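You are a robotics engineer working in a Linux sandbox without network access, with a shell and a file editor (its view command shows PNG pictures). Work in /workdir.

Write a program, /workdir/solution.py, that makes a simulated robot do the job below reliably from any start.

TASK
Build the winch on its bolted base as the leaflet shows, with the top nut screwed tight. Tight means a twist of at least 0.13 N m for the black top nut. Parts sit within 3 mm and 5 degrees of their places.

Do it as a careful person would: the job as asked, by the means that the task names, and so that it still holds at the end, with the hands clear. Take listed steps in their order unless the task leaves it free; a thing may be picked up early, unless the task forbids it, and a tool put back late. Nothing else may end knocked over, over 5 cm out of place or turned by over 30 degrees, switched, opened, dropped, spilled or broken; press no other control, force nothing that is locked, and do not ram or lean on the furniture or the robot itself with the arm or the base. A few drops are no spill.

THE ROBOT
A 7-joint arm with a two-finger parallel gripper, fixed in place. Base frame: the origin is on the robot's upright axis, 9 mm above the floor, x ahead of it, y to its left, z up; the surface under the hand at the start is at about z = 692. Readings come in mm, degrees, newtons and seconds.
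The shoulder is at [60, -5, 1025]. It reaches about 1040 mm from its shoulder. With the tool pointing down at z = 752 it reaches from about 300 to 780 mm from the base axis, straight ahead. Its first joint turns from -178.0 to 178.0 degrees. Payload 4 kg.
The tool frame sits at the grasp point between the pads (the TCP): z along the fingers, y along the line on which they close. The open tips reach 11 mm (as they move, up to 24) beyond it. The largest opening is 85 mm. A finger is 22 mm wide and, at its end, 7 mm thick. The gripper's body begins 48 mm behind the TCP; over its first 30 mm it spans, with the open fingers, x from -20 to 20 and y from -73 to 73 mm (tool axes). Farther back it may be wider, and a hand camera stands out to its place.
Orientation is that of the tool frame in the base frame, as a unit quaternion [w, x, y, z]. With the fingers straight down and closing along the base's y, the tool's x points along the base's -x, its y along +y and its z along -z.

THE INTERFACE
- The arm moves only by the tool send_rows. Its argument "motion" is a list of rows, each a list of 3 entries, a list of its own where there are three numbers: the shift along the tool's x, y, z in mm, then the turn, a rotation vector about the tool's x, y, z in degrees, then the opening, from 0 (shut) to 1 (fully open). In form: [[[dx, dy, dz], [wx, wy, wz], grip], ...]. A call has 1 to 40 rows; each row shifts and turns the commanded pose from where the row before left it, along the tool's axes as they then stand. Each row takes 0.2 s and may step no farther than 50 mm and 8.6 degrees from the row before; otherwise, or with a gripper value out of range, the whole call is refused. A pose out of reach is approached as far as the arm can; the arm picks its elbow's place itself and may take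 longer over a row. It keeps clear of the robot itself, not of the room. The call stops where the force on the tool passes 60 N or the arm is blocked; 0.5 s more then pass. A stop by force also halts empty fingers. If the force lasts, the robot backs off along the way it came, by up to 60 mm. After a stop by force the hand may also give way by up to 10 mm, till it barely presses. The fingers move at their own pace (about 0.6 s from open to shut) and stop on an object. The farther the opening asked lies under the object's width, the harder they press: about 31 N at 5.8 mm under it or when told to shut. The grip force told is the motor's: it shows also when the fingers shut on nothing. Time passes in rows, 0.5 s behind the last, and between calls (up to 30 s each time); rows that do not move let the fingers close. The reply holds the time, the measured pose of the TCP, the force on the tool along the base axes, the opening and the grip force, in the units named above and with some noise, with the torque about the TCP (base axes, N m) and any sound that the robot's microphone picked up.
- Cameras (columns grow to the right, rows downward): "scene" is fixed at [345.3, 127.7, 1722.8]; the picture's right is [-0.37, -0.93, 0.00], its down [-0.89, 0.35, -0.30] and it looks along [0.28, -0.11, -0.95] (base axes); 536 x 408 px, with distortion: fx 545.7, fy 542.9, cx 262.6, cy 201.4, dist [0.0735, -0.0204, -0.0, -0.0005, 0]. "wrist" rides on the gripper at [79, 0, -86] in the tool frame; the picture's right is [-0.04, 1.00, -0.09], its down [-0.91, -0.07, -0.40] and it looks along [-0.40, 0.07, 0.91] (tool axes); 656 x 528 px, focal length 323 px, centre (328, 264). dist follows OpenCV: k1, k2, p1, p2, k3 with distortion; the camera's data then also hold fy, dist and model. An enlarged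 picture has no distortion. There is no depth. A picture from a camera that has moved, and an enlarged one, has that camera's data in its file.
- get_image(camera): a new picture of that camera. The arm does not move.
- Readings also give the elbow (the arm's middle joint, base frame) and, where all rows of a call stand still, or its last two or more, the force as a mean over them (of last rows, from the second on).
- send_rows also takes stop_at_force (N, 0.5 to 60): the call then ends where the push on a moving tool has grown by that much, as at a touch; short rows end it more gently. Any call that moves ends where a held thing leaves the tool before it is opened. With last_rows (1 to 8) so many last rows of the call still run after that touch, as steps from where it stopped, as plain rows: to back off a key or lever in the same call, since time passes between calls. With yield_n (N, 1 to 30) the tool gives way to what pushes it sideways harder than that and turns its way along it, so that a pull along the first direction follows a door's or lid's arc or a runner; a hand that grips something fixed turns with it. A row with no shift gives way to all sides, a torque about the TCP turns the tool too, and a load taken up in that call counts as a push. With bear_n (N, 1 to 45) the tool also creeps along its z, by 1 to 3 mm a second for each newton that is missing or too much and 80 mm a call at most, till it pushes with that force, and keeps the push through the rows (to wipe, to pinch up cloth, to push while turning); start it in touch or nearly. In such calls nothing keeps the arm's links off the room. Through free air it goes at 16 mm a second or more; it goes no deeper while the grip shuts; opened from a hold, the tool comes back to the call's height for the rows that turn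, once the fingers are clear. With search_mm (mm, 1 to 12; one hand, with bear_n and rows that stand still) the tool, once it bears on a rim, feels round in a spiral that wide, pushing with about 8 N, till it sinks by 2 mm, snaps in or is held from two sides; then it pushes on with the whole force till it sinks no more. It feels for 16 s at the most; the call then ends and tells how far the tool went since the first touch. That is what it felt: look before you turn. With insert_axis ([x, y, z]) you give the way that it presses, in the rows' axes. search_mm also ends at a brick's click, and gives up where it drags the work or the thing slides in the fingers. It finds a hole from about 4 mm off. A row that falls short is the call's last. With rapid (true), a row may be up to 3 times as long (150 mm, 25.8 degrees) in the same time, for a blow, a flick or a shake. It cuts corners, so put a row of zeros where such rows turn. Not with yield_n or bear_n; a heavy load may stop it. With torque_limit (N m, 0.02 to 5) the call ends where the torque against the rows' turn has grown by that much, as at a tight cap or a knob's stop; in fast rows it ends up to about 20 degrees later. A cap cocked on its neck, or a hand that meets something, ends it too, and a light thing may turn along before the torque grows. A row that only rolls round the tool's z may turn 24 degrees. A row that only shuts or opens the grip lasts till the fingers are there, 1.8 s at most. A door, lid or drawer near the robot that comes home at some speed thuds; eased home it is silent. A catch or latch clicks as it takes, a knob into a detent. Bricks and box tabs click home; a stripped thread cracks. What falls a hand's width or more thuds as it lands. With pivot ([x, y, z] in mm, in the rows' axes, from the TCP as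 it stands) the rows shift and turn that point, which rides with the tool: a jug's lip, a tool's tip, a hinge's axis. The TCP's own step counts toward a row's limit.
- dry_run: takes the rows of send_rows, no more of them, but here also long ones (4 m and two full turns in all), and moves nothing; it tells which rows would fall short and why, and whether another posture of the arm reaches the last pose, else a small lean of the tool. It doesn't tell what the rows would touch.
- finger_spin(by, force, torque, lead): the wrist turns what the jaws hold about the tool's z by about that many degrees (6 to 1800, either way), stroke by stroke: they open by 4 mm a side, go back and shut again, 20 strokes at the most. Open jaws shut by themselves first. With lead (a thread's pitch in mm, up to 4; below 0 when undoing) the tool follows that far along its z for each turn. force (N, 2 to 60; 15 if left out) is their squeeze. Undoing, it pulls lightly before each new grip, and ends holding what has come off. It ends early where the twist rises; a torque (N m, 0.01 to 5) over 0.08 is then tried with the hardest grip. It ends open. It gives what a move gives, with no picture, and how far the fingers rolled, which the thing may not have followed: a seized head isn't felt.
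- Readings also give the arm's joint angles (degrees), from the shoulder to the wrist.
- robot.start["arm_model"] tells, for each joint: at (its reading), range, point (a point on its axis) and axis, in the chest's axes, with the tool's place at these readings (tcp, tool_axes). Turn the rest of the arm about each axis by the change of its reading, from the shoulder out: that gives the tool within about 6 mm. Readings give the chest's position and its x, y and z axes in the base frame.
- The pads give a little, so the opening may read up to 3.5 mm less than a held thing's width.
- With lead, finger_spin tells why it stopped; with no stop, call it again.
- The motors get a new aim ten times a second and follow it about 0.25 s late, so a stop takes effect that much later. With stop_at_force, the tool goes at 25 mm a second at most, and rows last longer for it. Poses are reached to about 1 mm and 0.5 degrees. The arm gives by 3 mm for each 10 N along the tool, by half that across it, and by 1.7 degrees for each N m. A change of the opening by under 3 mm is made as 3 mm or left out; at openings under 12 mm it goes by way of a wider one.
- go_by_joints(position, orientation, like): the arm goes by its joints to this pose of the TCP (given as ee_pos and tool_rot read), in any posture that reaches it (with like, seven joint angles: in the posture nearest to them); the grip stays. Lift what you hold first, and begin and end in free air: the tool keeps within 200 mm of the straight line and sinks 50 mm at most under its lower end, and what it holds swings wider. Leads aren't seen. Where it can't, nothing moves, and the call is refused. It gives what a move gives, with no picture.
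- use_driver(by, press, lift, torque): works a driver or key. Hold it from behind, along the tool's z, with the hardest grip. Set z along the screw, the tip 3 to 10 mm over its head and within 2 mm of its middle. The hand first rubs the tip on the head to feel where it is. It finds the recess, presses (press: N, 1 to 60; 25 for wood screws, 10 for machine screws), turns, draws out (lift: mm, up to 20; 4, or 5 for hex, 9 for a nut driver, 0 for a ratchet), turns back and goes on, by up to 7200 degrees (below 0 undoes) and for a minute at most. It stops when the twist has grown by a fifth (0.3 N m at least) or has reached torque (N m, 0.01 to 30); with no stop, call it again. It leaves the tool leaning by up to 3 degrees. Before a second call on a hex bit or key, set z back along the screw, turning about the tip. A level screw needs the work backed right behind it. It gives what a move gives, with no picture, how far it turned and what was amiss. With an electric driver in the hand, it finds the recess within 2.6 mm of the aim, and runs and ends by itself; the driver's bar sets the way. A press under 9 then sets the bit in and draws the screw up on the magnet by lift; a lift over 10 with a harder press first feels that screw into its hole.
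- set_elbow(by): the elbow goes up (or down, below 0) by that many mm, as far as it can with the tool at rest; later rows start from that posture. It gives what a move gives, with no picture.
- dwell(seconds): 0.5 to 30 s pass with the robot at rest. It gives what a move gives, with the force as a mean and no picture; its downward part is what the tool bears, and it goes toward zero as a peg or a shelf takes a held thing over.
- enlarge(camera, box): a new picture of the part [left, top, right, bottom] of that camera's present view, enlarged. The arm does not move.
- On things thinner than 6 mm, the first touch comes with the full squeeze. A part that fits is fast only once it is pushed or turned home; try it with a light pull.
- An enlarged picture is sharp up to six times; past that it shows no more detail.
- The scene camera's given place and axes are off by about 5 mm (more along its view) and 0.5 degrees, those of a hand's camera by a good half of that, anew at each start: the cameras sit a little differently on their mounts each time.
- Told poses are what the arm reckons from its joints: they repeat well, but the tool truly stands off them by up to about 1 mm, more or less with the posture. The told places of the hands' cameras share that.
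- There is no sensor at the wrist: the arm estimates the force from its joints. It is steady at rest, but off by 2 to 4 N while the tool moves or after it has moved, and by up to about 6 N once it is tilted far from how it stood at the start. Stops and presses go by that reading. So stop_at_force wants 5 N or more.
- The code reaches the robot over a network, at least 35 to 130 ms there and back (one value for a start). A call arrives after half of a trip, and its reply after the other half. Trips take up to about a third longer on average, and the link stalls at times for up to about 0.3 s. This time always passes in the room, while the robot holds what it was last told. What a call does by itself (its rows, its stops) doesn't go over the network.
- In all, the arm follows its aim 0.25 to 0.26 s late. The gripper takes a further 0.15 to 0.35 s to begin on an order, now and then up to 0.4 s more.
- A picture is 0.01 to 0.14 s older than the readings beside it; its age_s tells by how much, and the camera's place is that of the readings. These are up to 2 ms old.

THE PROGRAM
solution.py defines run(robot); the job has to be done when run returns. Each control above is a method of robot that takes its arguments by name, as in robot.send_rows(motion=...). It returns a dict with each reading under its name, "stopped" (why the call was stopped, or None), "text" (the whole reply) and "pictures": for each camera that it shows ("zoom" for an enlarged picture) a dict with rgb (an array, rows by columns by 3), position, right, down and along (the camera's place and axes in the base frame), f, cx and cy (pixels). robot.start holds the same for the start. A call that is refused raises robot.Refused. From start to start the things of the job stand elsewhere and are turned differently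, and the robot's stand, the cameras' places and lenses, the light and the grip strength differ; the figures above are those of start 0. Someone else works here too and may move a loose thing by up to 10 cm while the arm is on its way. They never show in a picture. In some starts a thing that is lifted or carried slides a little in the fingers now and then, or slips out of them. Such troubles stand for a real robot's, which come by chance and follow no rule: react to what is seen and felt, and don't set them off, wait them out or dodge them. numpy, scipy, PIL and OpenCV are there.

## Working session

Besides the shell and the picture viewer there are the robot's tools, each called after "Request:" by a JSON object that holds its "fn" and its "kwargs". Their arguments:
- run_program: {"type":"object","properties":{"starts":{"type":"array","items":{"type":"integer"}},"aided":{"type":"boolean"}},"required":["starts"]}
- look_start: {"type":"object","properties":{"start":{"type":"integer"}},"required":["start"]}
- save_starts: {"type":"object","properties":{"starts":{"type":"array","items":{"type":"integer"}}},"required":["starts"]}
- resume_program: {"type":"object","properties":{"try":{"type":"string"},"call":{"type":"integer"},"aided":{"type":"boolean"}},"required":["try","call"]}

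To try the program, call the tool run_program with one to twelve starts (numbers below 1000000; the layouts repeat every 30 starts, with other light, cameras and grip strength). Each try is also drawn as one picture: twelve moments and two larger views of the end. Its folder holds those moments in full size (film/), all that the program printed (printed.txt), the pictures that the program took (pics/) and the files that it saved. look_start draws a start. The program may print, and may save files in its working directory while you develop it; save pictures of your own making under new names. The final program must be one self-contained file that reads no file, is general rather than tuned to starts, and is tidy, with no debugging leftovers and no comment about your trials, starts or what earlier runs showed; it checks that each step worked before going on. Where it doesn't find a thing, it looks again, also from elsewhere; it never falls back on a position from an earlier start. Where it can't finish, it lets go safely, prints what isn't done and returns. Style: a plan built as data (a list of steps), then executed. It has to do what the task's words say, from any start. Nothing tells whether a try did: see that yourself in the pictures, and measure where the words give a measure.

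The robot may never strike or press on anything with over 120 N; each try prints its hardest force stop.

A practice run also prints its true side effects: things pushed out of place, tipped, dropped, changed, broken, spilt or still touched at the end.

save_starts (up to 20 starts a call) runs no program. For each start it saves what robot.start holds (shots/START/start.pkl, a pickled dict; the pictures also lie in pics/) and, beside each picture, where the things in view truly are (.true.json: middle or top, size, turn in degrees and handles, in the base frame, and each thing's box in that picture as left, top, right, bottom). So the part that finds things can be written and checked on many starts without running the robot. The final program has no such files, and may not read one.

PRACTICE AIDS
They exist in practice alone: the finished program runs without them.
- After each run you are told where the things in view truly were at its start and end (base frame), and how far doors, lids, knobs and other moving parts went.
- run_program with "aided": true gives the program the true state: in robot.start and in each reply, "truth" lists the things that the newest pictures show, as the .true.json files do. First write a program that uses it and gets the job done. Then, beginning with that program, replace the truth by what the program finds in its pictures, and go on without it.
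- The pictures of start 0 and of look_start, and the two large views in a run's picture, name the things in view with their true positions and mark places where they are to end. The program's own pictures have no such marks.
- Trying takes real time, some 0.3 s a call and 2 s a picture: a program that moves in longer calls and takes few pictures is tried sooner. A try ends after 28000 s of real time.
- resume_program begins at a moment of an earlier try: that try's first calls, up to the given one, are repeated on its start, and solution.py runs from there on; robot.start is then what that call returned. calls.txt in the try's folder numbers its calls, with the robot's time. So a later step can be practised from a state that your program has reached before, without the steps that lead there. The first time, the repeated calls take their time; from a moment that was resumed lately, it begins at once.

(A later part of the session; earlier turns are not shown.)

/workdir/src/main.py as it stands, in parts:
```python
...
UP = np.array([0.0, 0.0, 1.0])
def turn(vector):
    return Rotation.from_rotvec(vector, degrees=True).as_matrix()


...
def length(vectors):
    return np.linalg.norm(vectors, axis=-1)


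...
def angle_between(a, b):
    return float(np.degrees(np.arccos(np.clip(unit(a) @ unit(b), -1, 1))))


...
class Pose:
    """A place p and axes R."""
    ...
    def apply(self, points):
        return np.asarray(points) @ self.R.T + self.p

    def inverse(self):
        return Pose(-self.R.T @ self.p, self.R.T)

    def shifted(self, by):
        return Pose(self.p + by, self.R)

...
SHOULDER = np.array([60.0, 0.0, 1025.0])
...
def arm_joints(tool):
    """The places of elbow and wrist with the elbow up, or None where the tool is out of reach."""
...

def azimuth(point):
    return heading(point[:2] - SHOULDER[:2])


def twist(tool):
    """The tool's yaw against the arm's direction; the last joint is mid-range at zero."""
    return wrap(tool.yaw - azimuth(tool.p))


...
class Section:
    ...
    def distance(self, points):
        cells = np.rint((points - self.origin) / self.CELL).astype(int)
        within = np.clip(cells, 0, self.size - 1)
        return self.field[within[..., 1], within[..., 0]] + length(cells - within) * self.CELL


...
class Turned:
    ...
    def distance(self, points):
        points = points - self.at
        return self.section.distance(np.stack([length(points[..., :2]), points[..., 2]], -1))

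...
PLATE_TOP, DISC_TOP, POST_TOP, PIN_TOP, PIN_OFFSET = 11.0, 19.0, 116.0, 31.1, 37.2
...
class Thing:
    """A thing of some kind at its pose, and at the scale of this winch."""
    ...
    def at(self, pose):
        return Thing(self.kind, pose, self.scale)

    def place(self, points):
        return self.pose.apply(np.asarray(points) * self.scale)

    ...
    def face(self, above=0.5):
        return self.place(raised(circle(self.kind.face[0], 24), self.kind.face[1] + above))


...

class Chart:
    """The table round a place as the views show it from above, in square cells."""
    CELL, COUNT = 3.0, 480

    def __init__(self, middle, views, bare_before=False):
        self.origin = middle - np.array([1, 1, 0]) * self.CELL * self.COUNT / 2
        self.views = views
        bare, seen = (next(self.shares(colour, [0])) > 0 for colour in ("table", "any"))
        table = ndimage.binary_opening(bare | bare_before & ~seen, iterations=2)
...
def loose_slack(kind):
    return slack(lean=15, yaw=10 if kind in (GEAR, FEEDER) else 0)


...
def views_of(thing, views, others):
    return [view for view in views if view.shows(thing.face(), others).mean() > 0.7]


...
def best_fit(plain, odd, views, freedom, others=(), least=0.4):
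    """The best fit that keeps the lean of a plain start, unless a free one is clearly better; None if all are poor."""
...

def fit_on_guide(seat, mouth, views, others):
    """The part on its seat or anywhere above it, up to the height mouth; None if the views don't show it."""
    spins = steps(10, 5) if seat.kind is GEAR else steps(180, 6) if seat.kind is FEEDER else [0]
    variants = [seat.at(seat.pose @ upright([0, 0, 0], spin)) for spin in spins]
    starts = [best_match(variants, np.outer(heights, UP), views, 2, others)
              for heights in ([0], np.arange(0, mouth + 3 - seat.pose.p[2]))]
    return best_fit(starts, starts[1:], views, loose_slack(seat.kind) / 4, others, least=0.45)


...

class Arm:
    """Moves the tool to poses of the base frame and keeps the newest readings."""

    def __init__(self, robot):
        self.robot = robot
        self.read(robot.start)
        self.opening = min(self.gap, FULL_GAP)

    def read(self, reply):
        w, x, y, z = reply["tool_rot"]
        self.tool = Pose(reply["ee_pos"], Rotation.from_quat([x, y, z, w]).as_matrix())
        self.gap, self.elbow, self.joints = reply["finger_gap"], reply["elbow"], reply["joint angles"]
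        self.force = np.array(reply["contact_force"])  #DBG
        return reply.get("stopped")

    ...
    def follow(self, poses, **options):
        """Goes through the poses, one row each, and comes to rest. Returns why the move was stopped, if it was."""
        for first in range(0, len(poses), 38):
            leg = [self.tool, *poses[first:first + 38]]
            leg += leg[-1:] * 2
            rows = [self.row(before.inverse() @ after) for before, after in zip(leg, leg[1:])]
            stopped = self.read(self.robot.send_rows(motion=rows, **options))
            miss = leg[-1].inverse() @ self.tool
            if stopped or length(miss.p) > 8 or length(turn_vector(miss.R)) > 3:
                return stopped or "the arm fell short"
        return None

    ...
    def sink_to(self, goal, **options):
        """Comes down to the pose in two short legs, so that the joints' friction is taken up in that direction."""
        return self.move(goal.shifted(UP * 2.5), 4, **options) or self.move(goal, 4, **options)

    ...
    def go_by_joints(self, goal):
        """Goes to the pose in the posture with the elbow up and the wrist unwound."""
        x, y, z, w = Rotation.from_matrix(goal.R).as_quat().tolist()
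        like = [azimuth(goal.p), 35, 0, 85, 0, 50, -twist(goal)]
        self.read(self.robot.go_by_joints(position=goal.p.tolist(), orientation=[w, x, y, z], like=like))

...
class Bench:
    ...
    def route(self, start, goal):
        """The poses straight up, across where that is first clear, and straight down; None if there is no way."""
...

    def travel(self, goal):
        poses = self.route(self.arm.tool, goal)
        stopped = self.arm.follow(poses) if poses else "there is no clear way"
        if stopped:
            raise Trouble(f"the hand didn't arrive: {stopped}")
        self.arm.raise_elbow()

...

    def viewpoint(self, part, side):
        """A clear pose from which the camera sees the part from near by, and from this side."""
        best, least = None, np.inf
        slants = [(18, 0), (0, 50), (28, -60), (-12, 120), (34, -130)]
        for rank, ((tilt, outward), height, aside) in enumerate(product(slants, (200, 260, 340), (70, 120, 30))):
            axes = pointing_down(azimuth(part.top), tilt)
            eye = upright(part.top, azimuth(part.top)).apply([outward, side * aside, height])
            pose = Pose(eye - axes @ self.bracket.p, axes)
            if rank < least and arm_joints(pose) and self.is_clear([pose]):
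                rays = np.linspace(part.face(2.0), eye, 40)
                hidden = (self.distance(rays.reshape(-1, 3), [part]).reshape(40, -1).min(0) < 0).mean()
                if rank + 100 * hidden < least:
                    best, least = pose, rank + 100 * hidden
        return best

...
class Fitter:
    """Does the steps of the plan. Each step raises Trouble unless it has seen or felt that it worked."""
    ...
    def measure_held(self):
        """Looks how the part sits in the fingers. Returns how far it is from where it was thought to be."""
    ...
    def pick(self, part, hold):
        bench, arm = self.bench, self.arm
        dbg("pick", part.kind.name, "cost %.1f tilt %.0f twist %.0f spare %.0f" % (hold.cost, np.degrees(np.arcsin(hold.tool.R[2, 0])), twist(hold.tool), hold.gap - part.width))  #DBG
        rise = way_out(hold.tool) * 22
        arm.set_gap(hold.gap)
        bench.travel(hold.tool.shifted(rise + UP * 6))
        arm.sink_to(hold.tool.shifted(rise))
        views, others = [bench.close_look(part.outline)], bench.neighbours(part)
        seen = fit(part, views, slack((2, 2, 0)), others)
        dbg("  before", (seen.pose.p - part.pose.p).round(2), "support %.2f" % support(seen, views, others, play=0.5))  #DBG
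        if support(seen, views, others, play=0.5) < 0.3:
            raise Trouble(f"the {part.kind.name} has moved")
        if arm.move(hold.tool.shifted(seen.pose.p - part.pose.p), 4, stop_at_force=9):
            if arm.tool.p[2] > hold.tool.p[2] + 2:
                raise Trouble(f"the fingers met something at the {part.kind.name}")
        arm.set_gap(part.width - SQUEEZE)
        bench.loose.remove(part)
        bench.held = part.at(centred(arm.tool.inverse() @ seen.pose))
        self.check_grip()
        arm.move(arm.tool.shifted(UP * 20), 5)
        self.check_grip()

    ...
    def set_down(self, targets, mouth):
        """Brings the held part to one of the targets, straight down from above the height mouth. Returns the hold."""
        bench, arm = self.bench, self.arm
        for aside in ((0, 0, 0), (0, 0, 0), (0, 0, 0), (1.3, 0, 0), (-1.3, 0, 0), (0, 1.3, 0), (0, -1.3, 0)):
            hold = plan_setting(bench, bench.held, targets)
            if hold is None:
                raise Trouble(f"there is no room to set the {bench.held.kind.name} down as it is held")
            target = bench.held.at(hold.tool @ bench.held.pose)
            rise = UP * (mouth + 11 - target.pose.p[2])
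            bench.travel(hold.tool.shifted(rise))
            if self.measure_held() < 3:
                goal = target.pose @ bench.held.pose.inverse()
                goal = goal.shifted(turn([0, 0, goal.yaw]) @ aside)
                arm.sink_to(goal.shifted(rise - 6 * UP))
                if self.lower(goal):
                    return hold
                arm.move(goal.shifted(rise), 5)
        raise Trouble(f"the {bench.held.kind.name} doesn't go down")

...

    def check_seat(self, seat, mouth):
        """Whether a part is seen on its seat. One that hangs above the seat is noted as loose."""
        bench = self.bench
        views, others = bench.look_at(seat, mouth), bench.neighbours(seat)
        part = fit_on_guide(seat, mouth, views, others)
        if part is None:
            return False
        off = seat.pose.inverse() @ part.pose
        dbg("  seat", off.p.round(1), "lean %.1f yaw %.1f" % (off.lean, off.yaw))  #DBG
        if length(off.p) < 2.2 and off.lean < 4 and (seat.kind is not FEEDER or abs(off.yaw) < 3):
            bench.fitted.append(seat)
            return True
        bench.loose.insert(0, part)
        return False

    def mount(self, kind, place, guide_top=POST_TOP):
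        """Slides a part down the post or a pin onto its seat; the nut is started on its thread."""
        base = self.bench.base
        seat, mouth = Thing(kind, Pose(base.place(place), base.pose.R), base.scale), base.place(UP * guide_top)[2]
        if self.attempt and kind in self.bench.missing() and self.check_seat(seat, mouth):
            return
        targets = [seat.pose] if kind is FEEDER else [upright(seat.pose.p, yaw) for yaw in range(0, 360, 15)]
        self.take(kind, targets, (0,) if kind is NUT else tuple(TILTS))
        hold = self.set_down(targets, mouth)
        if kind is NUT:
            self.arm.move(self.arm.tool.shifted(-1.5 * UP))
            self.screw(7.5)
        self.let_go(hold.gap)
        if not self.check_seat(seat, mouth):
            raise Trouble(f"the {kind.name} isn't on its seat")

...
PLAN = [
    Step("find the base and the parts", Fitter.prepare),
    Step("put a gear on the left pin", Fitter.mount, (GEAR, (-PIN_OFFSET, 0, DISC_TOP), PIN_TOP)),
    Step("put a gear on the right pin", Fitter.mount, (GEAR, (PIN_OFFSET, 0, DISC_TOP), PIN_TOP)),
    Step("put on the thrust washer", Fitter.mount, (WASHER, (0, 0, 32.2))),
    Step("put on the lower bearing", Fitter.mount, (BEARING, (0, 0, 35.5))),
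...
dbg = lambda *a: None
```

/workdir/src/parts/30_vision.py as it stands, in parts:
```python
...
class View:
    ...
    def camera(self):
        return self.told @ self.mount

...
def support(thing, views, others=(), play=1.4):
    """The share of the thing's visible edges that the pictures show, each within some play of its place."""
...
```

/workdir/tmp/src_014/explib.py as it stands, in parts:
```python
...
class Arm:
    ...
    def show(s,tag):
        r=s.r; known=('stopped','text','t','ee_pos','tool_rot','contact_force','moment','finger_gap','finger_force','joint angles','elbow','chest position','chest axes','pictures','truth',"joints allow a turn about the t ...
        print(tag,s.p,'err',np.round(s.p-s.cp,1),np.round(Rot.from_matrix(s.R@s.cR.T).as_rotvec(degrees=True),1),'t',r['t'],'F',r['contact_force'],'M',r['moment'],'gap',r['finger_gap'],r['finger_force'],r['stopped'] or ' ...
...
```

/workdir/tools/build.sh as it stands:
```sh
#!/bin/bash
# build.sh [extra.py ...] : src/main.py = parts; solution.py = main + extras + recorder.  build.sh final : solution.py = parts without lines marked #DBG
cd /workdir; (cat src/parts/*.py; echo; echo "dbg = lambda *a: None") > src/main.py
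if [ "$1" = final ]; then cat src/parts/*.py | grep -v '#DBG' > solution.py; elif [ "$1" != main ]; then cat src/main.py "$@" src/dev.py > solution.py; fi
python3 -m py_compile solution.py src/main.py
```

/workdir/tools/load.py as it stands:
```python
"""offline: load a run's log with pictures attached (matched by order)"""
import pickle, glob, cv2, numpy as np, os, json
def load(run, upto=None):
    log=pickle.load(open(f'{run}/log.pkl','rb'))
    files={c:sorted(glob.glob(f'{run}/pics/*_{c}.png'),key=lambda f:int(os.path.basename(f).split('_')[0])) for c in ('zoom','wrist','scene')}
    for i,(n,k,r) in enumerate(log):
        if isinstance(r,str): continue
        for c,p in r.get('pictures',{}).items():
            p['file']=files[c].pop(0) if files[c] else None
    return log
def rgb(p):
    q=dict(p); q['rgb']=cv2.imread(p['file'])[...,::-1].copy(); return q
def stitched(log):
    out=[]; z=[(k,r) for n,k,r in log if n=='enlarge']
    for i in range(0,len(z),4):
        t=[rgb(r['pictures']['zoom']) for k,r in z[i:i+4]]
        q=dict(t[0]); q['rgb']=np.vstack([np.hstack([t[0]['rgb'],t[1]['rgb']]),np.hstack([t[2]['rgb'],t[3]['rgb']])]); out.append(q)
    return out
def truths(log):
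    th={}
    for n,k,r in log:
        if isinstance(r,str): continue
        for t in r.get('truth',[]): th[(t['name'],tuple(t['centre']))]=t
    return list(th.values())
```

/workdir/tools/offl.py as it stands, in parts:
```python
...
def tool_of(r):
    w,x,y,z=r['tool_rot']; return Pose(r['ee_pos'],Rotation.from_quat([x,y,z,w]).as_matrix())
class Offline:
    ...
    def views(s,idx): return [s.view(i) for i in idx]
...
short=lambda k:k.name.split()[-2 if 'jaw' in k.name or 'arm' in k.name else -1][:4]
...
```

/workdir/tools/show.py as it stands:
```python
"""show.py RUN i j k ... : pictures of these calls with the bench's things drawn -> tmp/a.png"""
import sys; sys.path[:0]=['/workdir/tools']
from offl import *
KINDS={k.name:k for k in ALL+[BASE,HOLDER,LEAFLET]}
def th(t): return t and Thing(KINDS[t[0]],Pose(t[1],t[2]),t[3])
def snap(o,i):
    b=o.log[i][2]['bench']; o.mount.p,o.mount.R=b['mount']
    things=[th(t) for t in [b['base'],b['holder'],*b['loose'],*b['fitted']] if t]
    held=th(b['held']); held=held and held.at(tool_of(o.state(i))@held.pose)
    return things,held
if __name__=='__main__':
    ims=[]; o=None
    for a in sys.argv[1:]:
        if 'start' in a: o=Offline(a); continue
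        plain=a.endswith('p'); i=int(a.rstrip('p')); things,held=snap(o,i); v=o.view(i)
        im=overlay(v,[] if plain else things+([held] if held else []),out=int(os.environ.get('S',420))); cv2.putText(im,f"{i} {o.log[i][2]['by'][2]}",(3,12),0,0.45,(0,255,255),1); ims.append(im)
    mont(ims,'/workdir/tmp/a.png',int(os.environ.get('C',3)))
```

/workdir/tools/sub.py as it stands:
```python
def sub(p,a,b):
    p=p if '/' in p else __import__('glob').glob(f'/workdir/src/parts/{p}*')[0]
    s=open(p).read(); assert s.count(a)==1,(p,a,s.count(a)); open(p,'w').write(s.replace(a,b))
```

View /workdir/tmp/a.png

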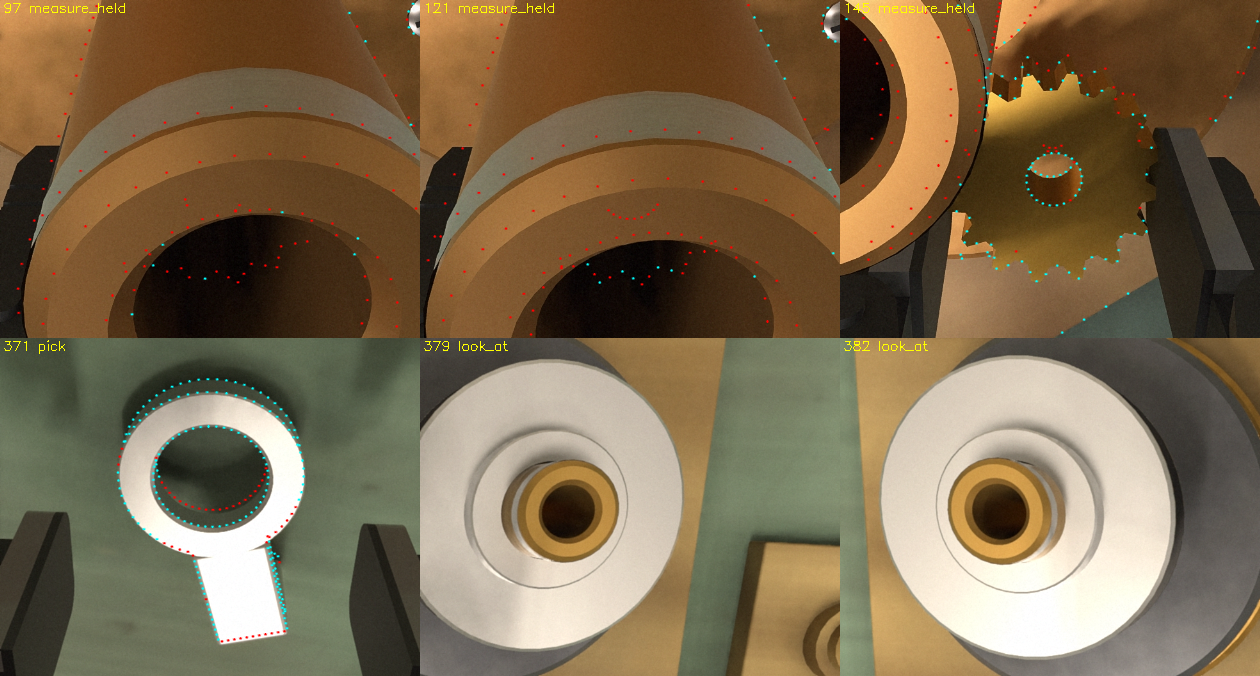

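```bash
cd /workdir
export OMP_NUM_THREADS=1 OPENBLAS_NUM_THREADS=1 && cat > tools/joints.py <<'EOF'
import sys; sys.path[:0]=['/workdir/tools']
from offl import *
log=pickle.load(open(f'/workdir/runs/{sys.argv[1]}/log.pkl','rb')); a,b=int(sys.argv[2]),int(sys.argv[3]); last=np.zeros(7)
for i,(n,k,r) in enumerate(log[:b+1]):
    if i<a or isinstance(r,str) or 'joint angles' not in r: continue
    q=np.array(r['joint angles']); t=tool_of(r)
    if np.abs(q-last).max()>6: print(i,n[:5],len(k.get('motion',[])),'r %.0f az %.0f z %.0f tilt %.0f twist %.0f'%(length(t.p[:2]-SHOULDER[:2]),azimuth(t.p),t.p[2],np.degrees(np.arcsin(t.R[2,0])),twist(t)),np.int32(q),'elbow z %.0f'%r['elbow'][2]); last=q
EOF
timeout 100 python3 tools/joints.py 015_start4 110 262
```

```text
110 send_ 8 r 493 az 7 z 820 tilt 18 twist -8 [ 23  33  20 115 -29  16  18] elbow z 1374
112 send_ 10 r 493 az -9 z 820 tilt 18 twist 8 [ -5  32   8 114 -28  16  36] elbow z 1378
116 send_ 9 r 528 az -1 z 767 tilt 35 twist 1 [-15  46 -20 124 -24 -26  31] elbow z 1319
117 set_e 0 r 528 az -1 z 767 tilt 35 twist 1 [-11  44 -13 125 -16 -25  22] elbow z 1324
124 send_ 14 r 553 az 14 z 845 tilt 35 twist -45 [ 70  56  67 107 -51  27 -14] elbow z 1251
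125 set_e 0 r 553 az 14 z 845 tilt 35 twist -45 [ 47  40  24 106  40  22 -96] elbow z 1346
129 send_ 31 r 553 az 14 z 754 tilt 35 twist -45 [  51   53   31  107   42    9 -106] elbow z 1272
132 send_ 19 r 516 az 21 z 833 tilt 18 twist -8 [ 10  35 -18 108  36  23 -41] elbow z 1371
133 set_e 0 r 516 az 22 z 832 tilt 18 twist -8 [ 16  33  -9 109  22  21 -29] elbow z 1375
135 send_ 11 r 516 az 6 z 833 tilt 18 twist 8 [ -8  34 -17 108  20  21  -9] elbow z 1372
137 send_ 14 r 380 az 34 z 812 tilt 18 twist 11 [ 21  26 -11 134  27   1 -12] elbow z 1402
139 send_ 10 r 379 az 56 z 813 tilt 18 twist -10 [ 65  25   8 135  13   1 -26] elbow z 1404
143 send_ 16 r 411 az 44 z 755 tilt 35 twist 30 [ 25  44   0 139  45 -37   5] elbow z 1323
150 send_ 17 r 548 az 14 z 850 tilt 35 twist 1 [ 17  31   5 119  28  -7 -28] elbow z 1382
154 send_ 31 r 549 az 14 z 763 tilt 35 twist 1 [ 24  45  15 121  25 -23 -28] elbow z 1318
157 send_ 12 r 516 az 22 z 848 tilt 18 twist -8 [ 14  32 -12 108  24  24 -31] elbow z 1381
159 send_ 10 r 517 az 6 z 848 tilt 18 twist 8 [-11  33 -21 107  23  24 -12] elbow z 1376
160 set_e 0 r 516 az 6 z 848 tilt 18 twist 8 [ -3  32 -10 108   7  22   2] elbow z 1381
162 send_ 12 r 422 az 29 z 807 tilt 18 twist 10 [ 19  30  -9 127  13   5   0] elbow z 1390
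164 send_ 10 r 423 az 48 z 808 tilt 18 twist -9 [ 55  29   6 127   5   5 -16] elbow z 1392
168 send_ 10 r 455 az 39 z 754 tilt 35 twist 6 [ 37  45   4 138  14 -39  -4] elbow z 1321
175 send_ 16 r 549 az 14 z 849 tilt 35 twist 1 [ 14  32   2 120  16  -7 -15] elbow z 1381
179 send_ 25 r 550 az 14 z 776 tilt 35 twist 2 [ 18  43   7 121  15 -20 -15] elbow z 1331
182 send_ 12 r 516 az 22 z 857 tilt 18 twist -8 [ 19  30  -4 107  12  24 -20] elbow z 1387
184 send_ 10 r 517 az 6 z 857 tilt 18 twist 8 [ -4  31 -12 107  10  23   0] elbow z 1384
186 send_ 12 r 739 az 6 z 811 tilt 18 twist -5 [  4  59  -4  56   7  46 -10] elbow z 1241
188 send_ 13 r 740 az -5 z 953 tilt 18 twist 5 [-9 52 -9 44  6 65  3] elbow z 1281
192 send_ 31 r 773 az -0 z 754 tilt 50 twist 45 [-33  79 -46  60  -3  27  77] elbow z 1106
193 set_e 0 r 773 az -0 z 754 tilt 50 twist 45 [-20  71 -11  61 -58  38 109] elbow z 1161
200 send_ 27 r 547 az 14 z 850 tilt 50 twist 1 [  34   40   29  133 -158   43  152] elbow z 1345
201 set_e 0 r 547 az 14 z 849 tilt 50 twist 1 [  29   39   23  133 -162   42  157] elbow z 1350
205 send_ 23 r 545 az 14 z 784 tilt 50 twist 2 [  39   56   36  133 -159   59  144] elbow z 1257
208 send_ 13 r 516 az 22 z 871 tilt 18 twist -8 [   1   33  -31  106 -139  -32  135] elbow z 1378
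209 set_e 0 r 516 az 22 z 871 tilt 18 twist -8 [   7   31  -22  106 -148  -29  142] elbow z 1386
211 send_ 10 r 517 az 6 z 872 tilt 18 twist 8 [ -22   35  -39  106 -140  -32  154] elbow z 1370
212 set_e 0 r 517 az 6 z 872 tilt 18 twist 8 [ -11   31  -21  106 -160  -27  171] elbow z 1386
214 send_ 12 r 643 az 22 z 853 tilt 18 twist 6 [   0   50  -39   80 -138  -44  157] elbow z 1295
215 set_e 0 r 643 az 22 z 853 tilt 18 twist 6 [   9   45  -19   80 -160  -38  172] elbow z 1320
217 send_ 10 r 644 az 34 z 854 tilt 18 twist -6 [  19   47  -28   80 -144  -42  147] elbow z 1312
218 set_e 0 r 644 az 34 z 854 tilt 18 twist -6 [  31   44   -5   81 -169  -37  165] elbow z 1328
222 send_ 20 r 687 az 28 z 787 tilt -0 twist -13 [  17   71  -37   39 -143  -76  153] elbow z 1164
223 set_e 0 r 687 az 28 z 787 tilt -0 twist -13 [  22   68  -20   39 -160  -74  159] elbow z 1181
227 send_ 8 r 688 az 28 z 759 tilt 0 twist -13 [  18   72  -33   40 -147  -73  154] elbow z 1155
230 send_ 18 r 559 az 14 z 882 tilt -0 twist 1 [  -9   50  -47   74 -142  -70  155] elbow z 1294
231 set_e 0 r 559 az 14 z 882 tilt -0 twist 1 [   3   43  -20   75 -164  -63  170] elbow z 1330
235 send_ 35 r 559 az 14 z 780 tilt 0 twist 1 [  -6   56  -39   80 -140  -56  153] elbow z 1258
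238 send_ 10 r 512 az 17 z 872 tilt 18 twist -3 [  -8   34  -39  107 -134  -34  136] elbow z 1373
239 set_e 0 r 512 az 17 z 872 tilt 18 twist -3 [   4   30  -19  107 -154  -27  153] elbow z 1389
241 send_ 8 r 512 az 10 z 872 tilt 18 twist 3 [ -12   32  -31  107 -146  -29  153] elbow z 1382
242 set_e 0 r 512 az 10 z 872 tilt 18 twist 3 [  -7   30  -23  107 -155  -27  161] elbow z 1388
244 send_ 10 r 604 az 1 z 812 tilt 18 twist -6 [ -10   45  -20   91 -145  -31  144] elbow z 1321
245 set_e 0 r 604 az 1 z 812 tilt 18 twist -6 [  -6   44  -14   91 -154  -29  151] elbow z 1326
247 send_ 10 r 604 az -12 z 812 tilt 18 twist 7 [ -33   48  -32   91 -137  -32  154] elbow z 1307
248 set_e 0 r 604 az -12 z 812 tilt 18 twist 7 [ -25   45  -18   91 -156  -28  168] elbow z 1323
252 send_ 10 r 648 az -6 z 756 tilt 0 twist 6 [ -20   68  -38   55 -141  -66  166] elbow z 1185
253 set_e 0 r 648 az -6 z 757 tilt 0 twist 6 [ -15   65  -25   55 -154  -63  172] elbow z 1204
257 send_ 8 r 648 az -6 z 729 tilt -0 twist 6 [ -20   70  -38   55 -139  -65  165] elbow z 1168
260 send_ 15 r 559 az 14 z 853 tilt 0 twist 1 [  -9   52  -46   76 -141  -66  154] elbow z 1283
261 set_e 0 r 559 az 14 z 853 tilt 0 twist 1 [   3   45  -19   77 -164  -59  169] elbow z 1320
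```

```bash
cd /workdir && export OMP_NUM_THREADS=1 OPENBLAS_NUM_THREADS=1 && cat tools/sub.py && cat > tmp/t20.py <<'EOF'
# true and false supports of fit_on_guide
import sys; sys.path[:0]=['/workdir/tools']
from show import *
steps_=[s for s in PLAN if s.action is Fitter.mount]
for run in sys.argv[1:]:
    o=Offline(run); idx=[i for i in o.close if o.log[i][2].get('by',[0]*5)[3]=='check_seat']; out=[]
    for a,b in zip(idx[::2],idx[1::2]):
        things,_=snap(o,a); n=len(o.log[a][2]['bench']['fitted']); base=things[0]; vs=o.views([a,b]); res=[]
        for s in steps_[n:n+2]:
            kind,place,*g=s.arguments; seat=Thing(kind,Pose(base.place(place),base.pose.R),base.scale); mouth=base.place(UP*(g[0] if g else POST_TOP))[2]
            others=[t for t in things if t.distance(seat.top)<120]; got=[]
            main.dbg=lambda *a: got.append(a); fit_on_guide(seat,mouth,vs,others); _,_,sh,best,p,lean=got[-1]
            res.append('%s %.2f dz %.1f'%(short(kind),sh[best],p[2]-seat.pose.p[2])); things.append(seat)
        out.append(' / '.join(res))
    print(run,' | '.join(out))
EOF
(timeout 500 python3 tmp/t20.py 014_start0 014_start2 015_start1 > tmp/o1.txt 2>&1 &) ; timeout 500 python3 tmp/t20.py 015_start3 015_start4 015_start5; sleep 15; cat tmp/o1.txt
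```

```text
def sub(p,a,b):
    p=p if '/' in p else __import__('glob').glob(f'/workdir/src/parts/{p}*')[0]
    s=open(p).read(); assert s.count(a)==1,(p,a,s.count(a)); open(p,'w').write(s.replace(a,b))
015_start3 gear 0.94 dz -0.8 / gear 0.00 dz -0.0 | gear 0.85 dz -0.1 / wash 0.58 dz 89.8 | wash 0.84 dz -0.7 / bear 0.19 dz 9.0 | bear 0.92 dz -0.5 / spac 0.34 dz -1.6 | spac 0.81 dz -0.8 / bear 0.37 dz 0.5 | bear 0.89 dz -0.3 / drum 0.20 dz -2.8 | drum 0.80 dz -0.1 / lowe 0.14 dz 19.8 | lowe 0.66 dz -0.2 / ring 0.16 dz -0.4 | ring 0.87 dz 0.2 / uppe 0.23 dz -0.8 | uppe 0.84 dz -0.3 / feed 0.29 dz 4.3 | feed 0.87 dz 0.4 / nut 0.23 dz -2.6 | nut 0.77 dz -0.9 / spin 0.52 dz -2.1 | nut 0.85 dz -4.4 / spin 0.46 dz -4.0 | spin 0.94 dz 0.7
015_start4 gear 0.86 dz 0.3 / gear 0.00 dz 0.0 | gear 0.82 dz 0.0 / wash 0.56 dz 81.6 | wash 0.82 dz -0.4 / bear 0.19 dz 1.1 | bear 0.97 dz 0.3 / spac 0.68 dz -5.9 | spac 0.98 dz -0.2 / bear 0.41 dz -0.2 | bear 0.96 dz -0.6 / drum 0.23 dz -1.8 | drum 0.83 dz -0.1 / lowe 0.16 dz 16.8 | lowe 0.78 dz -0.0 / ring 0.12 dz -1.9 | ring 0.88 dz 0.1 / uppe 0.21 dz -0.3 | uppe 0.84 dz -0.1 / feed 0.57 dz -5.3 | feed 0.68 dz -6.2 / nut 0.26 dz -3.1
015_start5 gear 0.92 dz -0.5 / gear 0.00 dz -0.0 | gear 0.83 dz -0.3 / wash 0.62 dz 78.9 | wash 0.77 dz -1.1 / bear 0.19 dz 1.0 | bear 0.83 dz -0.8 / spac 0.32 dz -1.7 | spac 0.97 dz -1.1 / bear 0.60 dz -7.8 | bear 0.94 dz -0.6 / drum 0.28 dz -2.7 | drum 0.85 dz 0.2 / lowe 0.19 dz 18.5 | lowe 0.76 dz -0.3 / ring 0.20 dz -2.0 | ring 0.88 dz 0.4 / uppe 0.21 dz -0.3 | uppe 0.78 dz -1.0 / feed 0.47 dz -6.4 | feed 0.79 dz 0.4 / nut 0.26 dz -2.8 | nut 0.80 dz -0.3 / spin 0.49 dz -2.1 | nut 0.86 dz -4.0 / spin 0.47 dz -3.5 | spin 0.96 dz -0.0
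014_start0 gear 0.90 dz 1.7 / gear 0.00 dz -0.0 | gear 0.81 dz 1.3 / wash 0.58 dz 85.8 | wash 0.91 dz 1.9 / bear 0.20 dz -3.3 | bear 0.88 dz 1.1 / spac 0.76 dz -7.2 | spac 0.84 dz 1.5 / bear 0.31 dz 2.3 | bear 0.90 dz 1.1 / drum 0.22 dz -0.3 | drum 0.83 dz 0.3 / lowe 0.15 dz 16.5 | lowe 0.69 dz 0.4 / ring 0.14 dz -1.2 | ring 0.81 dz 1.4 / uppe 0.23 dz 0.0 | uppe 0.79 dz 0.5 / feed 0.44 dz 1.0 | feed 0.84 dz 0.9 / nut 0.25 dz -2.1 | nut 0.79 dz 1.4 / spin 0.48 dz -1.6 | nut 0.86 dz -3.4 / spin 0.49 dz -4.2 | spin 0.98 dz 0.9
014_start2 gear 0.93 dz 0.5 / gear 0.00 dz 0.0 | gear 0.85 dz 0.7 / wash 0.55 dz 80.1 | wash 0.95 dz 0.1 / bear 0.20 dz -2.4 | bear 0.90 dz 0.4 / spac 0.34 dz -2.2 | spac 0.90 dz 0.2 / bear 0.37 dz 1.0 | spac 0.91 dz -0.2 / bear 0.38 dz 0.9 | bear 0.90 dz 0.1 / drum 0.24 dz -2.2 | drum 0.89 dz 0.5 / lowe 0.18 dz 15.5 | lowe 0.76 dz 0.1 / ring 0.10 dz -1.2 | ring 0.90 dz 0.5 / uppe 0.23 dz -1.4 | uppe 0.89 dz 0.3 / feed 0.58 dz -5.7 | feed 0.85 dz 0.1 / nut 0.26 dz -3.2 | nut 0.86 dz 0.4 / spin 0.53 dz -1.3 | nut 0.94 dz -4.8 / spin 0.52 dz -5.2 | spin 0.96 dz 0.7
015_start1 gear 0.89 dz 0.0 / gear 0.00 dz 0.0 | gear 0.91 dz 0.0 / wash 0.22 dz -0.7 | wash 0.90 dz -0.4 / bear 0.27 dz -1.4 | bear 0.89 dz 0.8 / spac 0.37 dz -2.1 | spac 0.98 dz -0.5 / bear 0.39 dz -2.1 | bear 0.98 dz 0.4 / drum 0.29 dz -2.1 | drum 0.81 dz 0.7 / lowe 0.17 dz 18.7 | lowe 0.76 dz -0.4 / ring 0.25 dz -1.9 | ring 0.93 dz 0.4 / uppe 0.22 dz -1.7 | uppe 0.91 dz 0.4 / feed 0.49 dz -4.8 | feed 0.91 dz -0.0 / nut 0.29 dz -2.9 | nut 0.85 dz -1.0 / spin 0.62 dz -2.3 | nut 0.91 dz -4.0 / spin 0.63 dz -4.8 | spin 1.00 dz 0.3
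```

```bash
cd /workdir && cp -r src/parts tmp/src_015 && cat > tmp/e1.py <<'EOF'
import sys; sys.path.insert(0,'tools')
from sub import sub
sub('10','''def azimuth(point):''','''def wrist_bend(tool):
    joints = arm_joints(tool)
    return angle_between(joints[1] - joints[0], tool.R[:, 2]) if joints else np.inf


def azimuth(point):''')
sub('40','''class Arm:''','''FELL_SHORT = "the arm fell short"


class Arm:''')
sub('40','''stopped or "the arm fell short"''','''stopped or FELL_SHORT''')
sub('40','''        self.read(self.robot.go_by_joints(''','''        return self.read(self.robot.go_by_joints(''')
sub('50','''    def travel(self, goal):
        poses = self.route(self.arm.tool, goal)
        stopped = self.arm.follow(poses) if poses else "there is no clear way"
        if stopped:
''','''    def go(self, goal):
        poses = self.route(self.arm.tool, goal)
        return self.arm.follow(poses) if poses else "there is no clear way"

    def travel(self, goal):
        """Goes to the goal. A wrist that has wound up on the way is unwound high up, where it stands straight."""
        stopped = self.go(goal)
        if stopped == FELL_SHORT or not stopped and abs(self.arm.joints[4]) > 100:
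            dbg("unwind", self.arm.joints)  #DBG
            stations = (self.station(500, azimuth(self.base.pose.p), tilt) for tilt in range(0, 75, 5))
            station = min(stations, key=wrist_bend)
            stopped = self.go(station) or self.arm.go_by_joints(station) or self.go(goal)
            dbg("unwound", self.arm.joints)  #DBG
        if stopped:
''')
sub('35','''def fit_on_guide(seat, mouth, views, others):''','''def fit_on_guide(seat, mouth, views, others, least):''')
sub('35','''    return best_fit(starts, starts[1:], views, loose_slack(seat.kind) / 4, others, least=0.45)''',
'''    part = best_fit(starts, starts[1:], views, loose_slack(seat.kind) / 4, others, least)
    return part if part and part.pose.p[2] > seat.pose.p[2] - SEAT_PLAY else None''')
sub('35','''class Chart:''','''SEAT_PLAY = 2.7  # how far from its seat a part may be seen


class Chart:''')
sub('70','''        if support(seen, views, others, play=0.5) < 0.3:''','''        if views_of(seen, views, others) and support(seen, views, others, play=0.5) < 0.3:''')
sub('70','''            rise = UP * (mouth + 11 - target.pose.p[2])
            bench.travel(hold.tool.shifted(rise))
            if self.measure_held() < 3:
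                goal = target.pose @ bench.held.pose.inverse()
                goal = goal.shifted(turn([0, 0, goal.yaw]) @ aside)
                arm.sink_to(goal.shifted(rise - 6 * UP))
''','''            rise = UP * (mouth + 11 - target.pose.p[2])
            bench.travel(bench.in_plain_view(hold.tool.shifted(rise)))
            if self.measure_held() < 3:
                goal = target.pose @ bench.held.pose.inverse()
                goal = goal.shifted(turn([0, 0, goal.yaw]) @ aside)
                arm.sink_to(goal.shifted(rise - 6 * UP))
''')
sub('50','''    def viewpoint(self, part, side):''','''    def hidden_share(self, part, eye):
        rays = np.linspace(part.face(2.0), eye, 40)
        return (self.distance(rays.reshape(-1, 3), [part]).reshape(40, -1).min(0) < 0).mean()

    def in_plain_view(self, tool):
        """The pose raised till the least of the held part is hidden from the camera."""
        return min((tool.shifted(UP * rise) for rise in range(0, 90, 15)),
                   key=lambda pose: self.hidden_share(self.held.at(pose @ self.held.pose), pose.apply(self.bracket.p)))

    def viewpoint(self, part, side):''')
sub('50','''                rays = np.linspace(part.face(2.0), eye, 40)
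                hidden = (self.distance(rays.reshape(-1, 3), [part]).reshape(40, -1).min(0) < 0).mean()
                if rank + 100 * hidden < least:
                    best, least = pose, rank + 100 * hidden
''','''                cost = rank + 100 * self.hidden_share(part, eye)
                best, least = (pose, cost) if cost < least else (best, least)
''')
sub('70','''    def check_seat(self, seat, mouth):
        """Whether a part is seen on its seat. One that hangs above the seat is noted as loose."""''','''    def check_seat(self, seat, mouth, least_support=0.45):
        """Whether a part is seen on its seat. One that hangs above the seat is noted as loose."""''')
sub('70','''fit_on_guide(seat, mouth, views, others)''','''fit_on_guide(seat, mouth, views, others, least_support)''')
sub('70','''length(off.p) < 2.2''','''length(off.p) < SEAT_PLAY''')
sub('70','''self.check_seat(seat, mouth):
            return
''','''self.check_seat(seat, mouth, 0.65):
            return
''')
EOF
python3 tmp/e1.py && tools/build.sh && grep -h "screw\|seat" runs/015_start1/printed.txt | tail -16 | cut -c1-150; grep -h "pick " runs/015_start[135]/printed.txt | awk '{$1="";$2="";print}' | cut -c1-70 | paste - - | column -t -s$'\t'
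```

```text
  #241   seat [0.6 0.1 0.7] lean 0.0 yaw 0.0
  #265   seat [ 0.3  0.2 -0.5] lean 0.0 yaw 0.0
  #289   seat [ 0.4 -0.3  0.5] lean 0.0 yaw 0.0
  #313   seat [-0.  -0.2  0.3] lean 0.0 yaw 0.0
  #339   seat [ 0.3 -0.   0. ] lean 0.0 yaw 1.3
  #359   screw 105 z 138.0 [2.8 0.4 4.1] 
  #365   seat [-0.  -0.1 -1.1] lean 0.0 yaw 0.0
  #365 === step 13 screw the top nut tight attempt 0
  #372   screw 200 z 137.6 [ 2.8  2.3 -0.9] 
  #379   screw 200 z 137.5 [-1.4  2.3 -2. ] 
  #386   screw 200 z 136.2 [-0.2 -1.1 -4.1] 
  #393   screw 200 z 134.9 [-1.7  0.6 -0.2] 
  #399   screw 5 z 135.3 [ 0.6  0.  -1. ] stopped in row 3: the torque grew by the
  #405   screw 3 z 135.4 [ 1.2 -1.6 -0.4] stopped in row 3: the torque grew by the
  #410   seat [-0.  -0.1  0.8] lean 0.0 yaw 0.0
  #435   seat [-0.   0.3  0.3] lean 0.0 yaw 0.0bash: column: command not found
```

```bash
cd /workdir && cat > tools/nut.py <<'EOF'
import sys,pickle,glob,numpy as np
from scipy.spatial.transform import Rotation
for d in sorted(sum((glob.glob(f'/workdir/runs/{a}*') for a in sys.argv[1:]),[])):
    log=pickle.load(open(d+'/log.pkl','rb')); out=[]; prev=None
    for n,k,r in log:
        if isinstance(r,str) or 'tool_rot' not in r: continue
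        if 'torque_limit' in k: out.append('%.0f:%.2f>%.2f%s'%(r['joint angles'][6]-prev['joint angles'][6],prev['moment'][2],r['moment'][2],'*' if r['stopped'] else ''))
        prev=r
    print(d.split('/')[-1],' '.join(out))
EOF
python3 tools/nut.py 014 015; grep -h "screw [0-9]" runs/01[45]*/printed.txt | awk '{printf "%s ", $3} /torque/ {printf "* "}'
```

```text
014_start0 -87:0.03>0.06 -165:0.09>0.05 -166:-0.02>0.10 -166:0.01>0.01 -166:0.10>0.09 -166:0.06>0.05 -166:0.08>0.22 -49:0.06>0.07* -2:0.03>-0.05*
014_start2 -91:0.06>0.04 -174:-0.07>0.08 -175:0.01>0.11 -173:0.01>0.01 -174:0.08>0.13 -174:0.05>0.07 -137:0.06>0.01* -1:-0.01>-0.16*
015_start1 -87:0.18>0.16 -155:0.27>0.12 -9:0.12>0.26 -156:0.27>0.12 -8:0.12>0.08 -156:0.19>0.23 -9:0.23>0.17 -157:0.14>0.20 -9:0.20>0.19 -4:0.23>0.15* -3:0.21>0.08*
015_start3 -94:0.02>0.01 -172:0.00>-0.07 -9:-0.07>-0.06 -172:0.14>-0.05 -9:-0.05>-0.01 -171:-0.14>-0.08 -9:-0.08>-0.13 -172:-0.11>0.10 -8:0.10>-0.01 -115:-0.11>0.09* -0:-0.11>0.07*
015_start4 
015_start5 -83:0.21>0.05 -158:0.17>0.08 -9:0.08>0.05 -159:0.09>0.02 -9:0.02>0.14 -159:0.18>0.15 -8:0.15>0.07 -159:0.08>0.09 -8:0.09>0.12 -159:0.08>0.07 -9:0.07>0.12 -105:0.18>0.15* -1:0.07>0.22*
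105 200 200 200 200 200 200 60 * 2 * 105 201 201 200 200 201 158 * 1 * 105 200 200 200 200 5 * 3 * 105 200 200 200 200 128 * 0 * 98 200 200 200 200 200 127 * 1 * 
```

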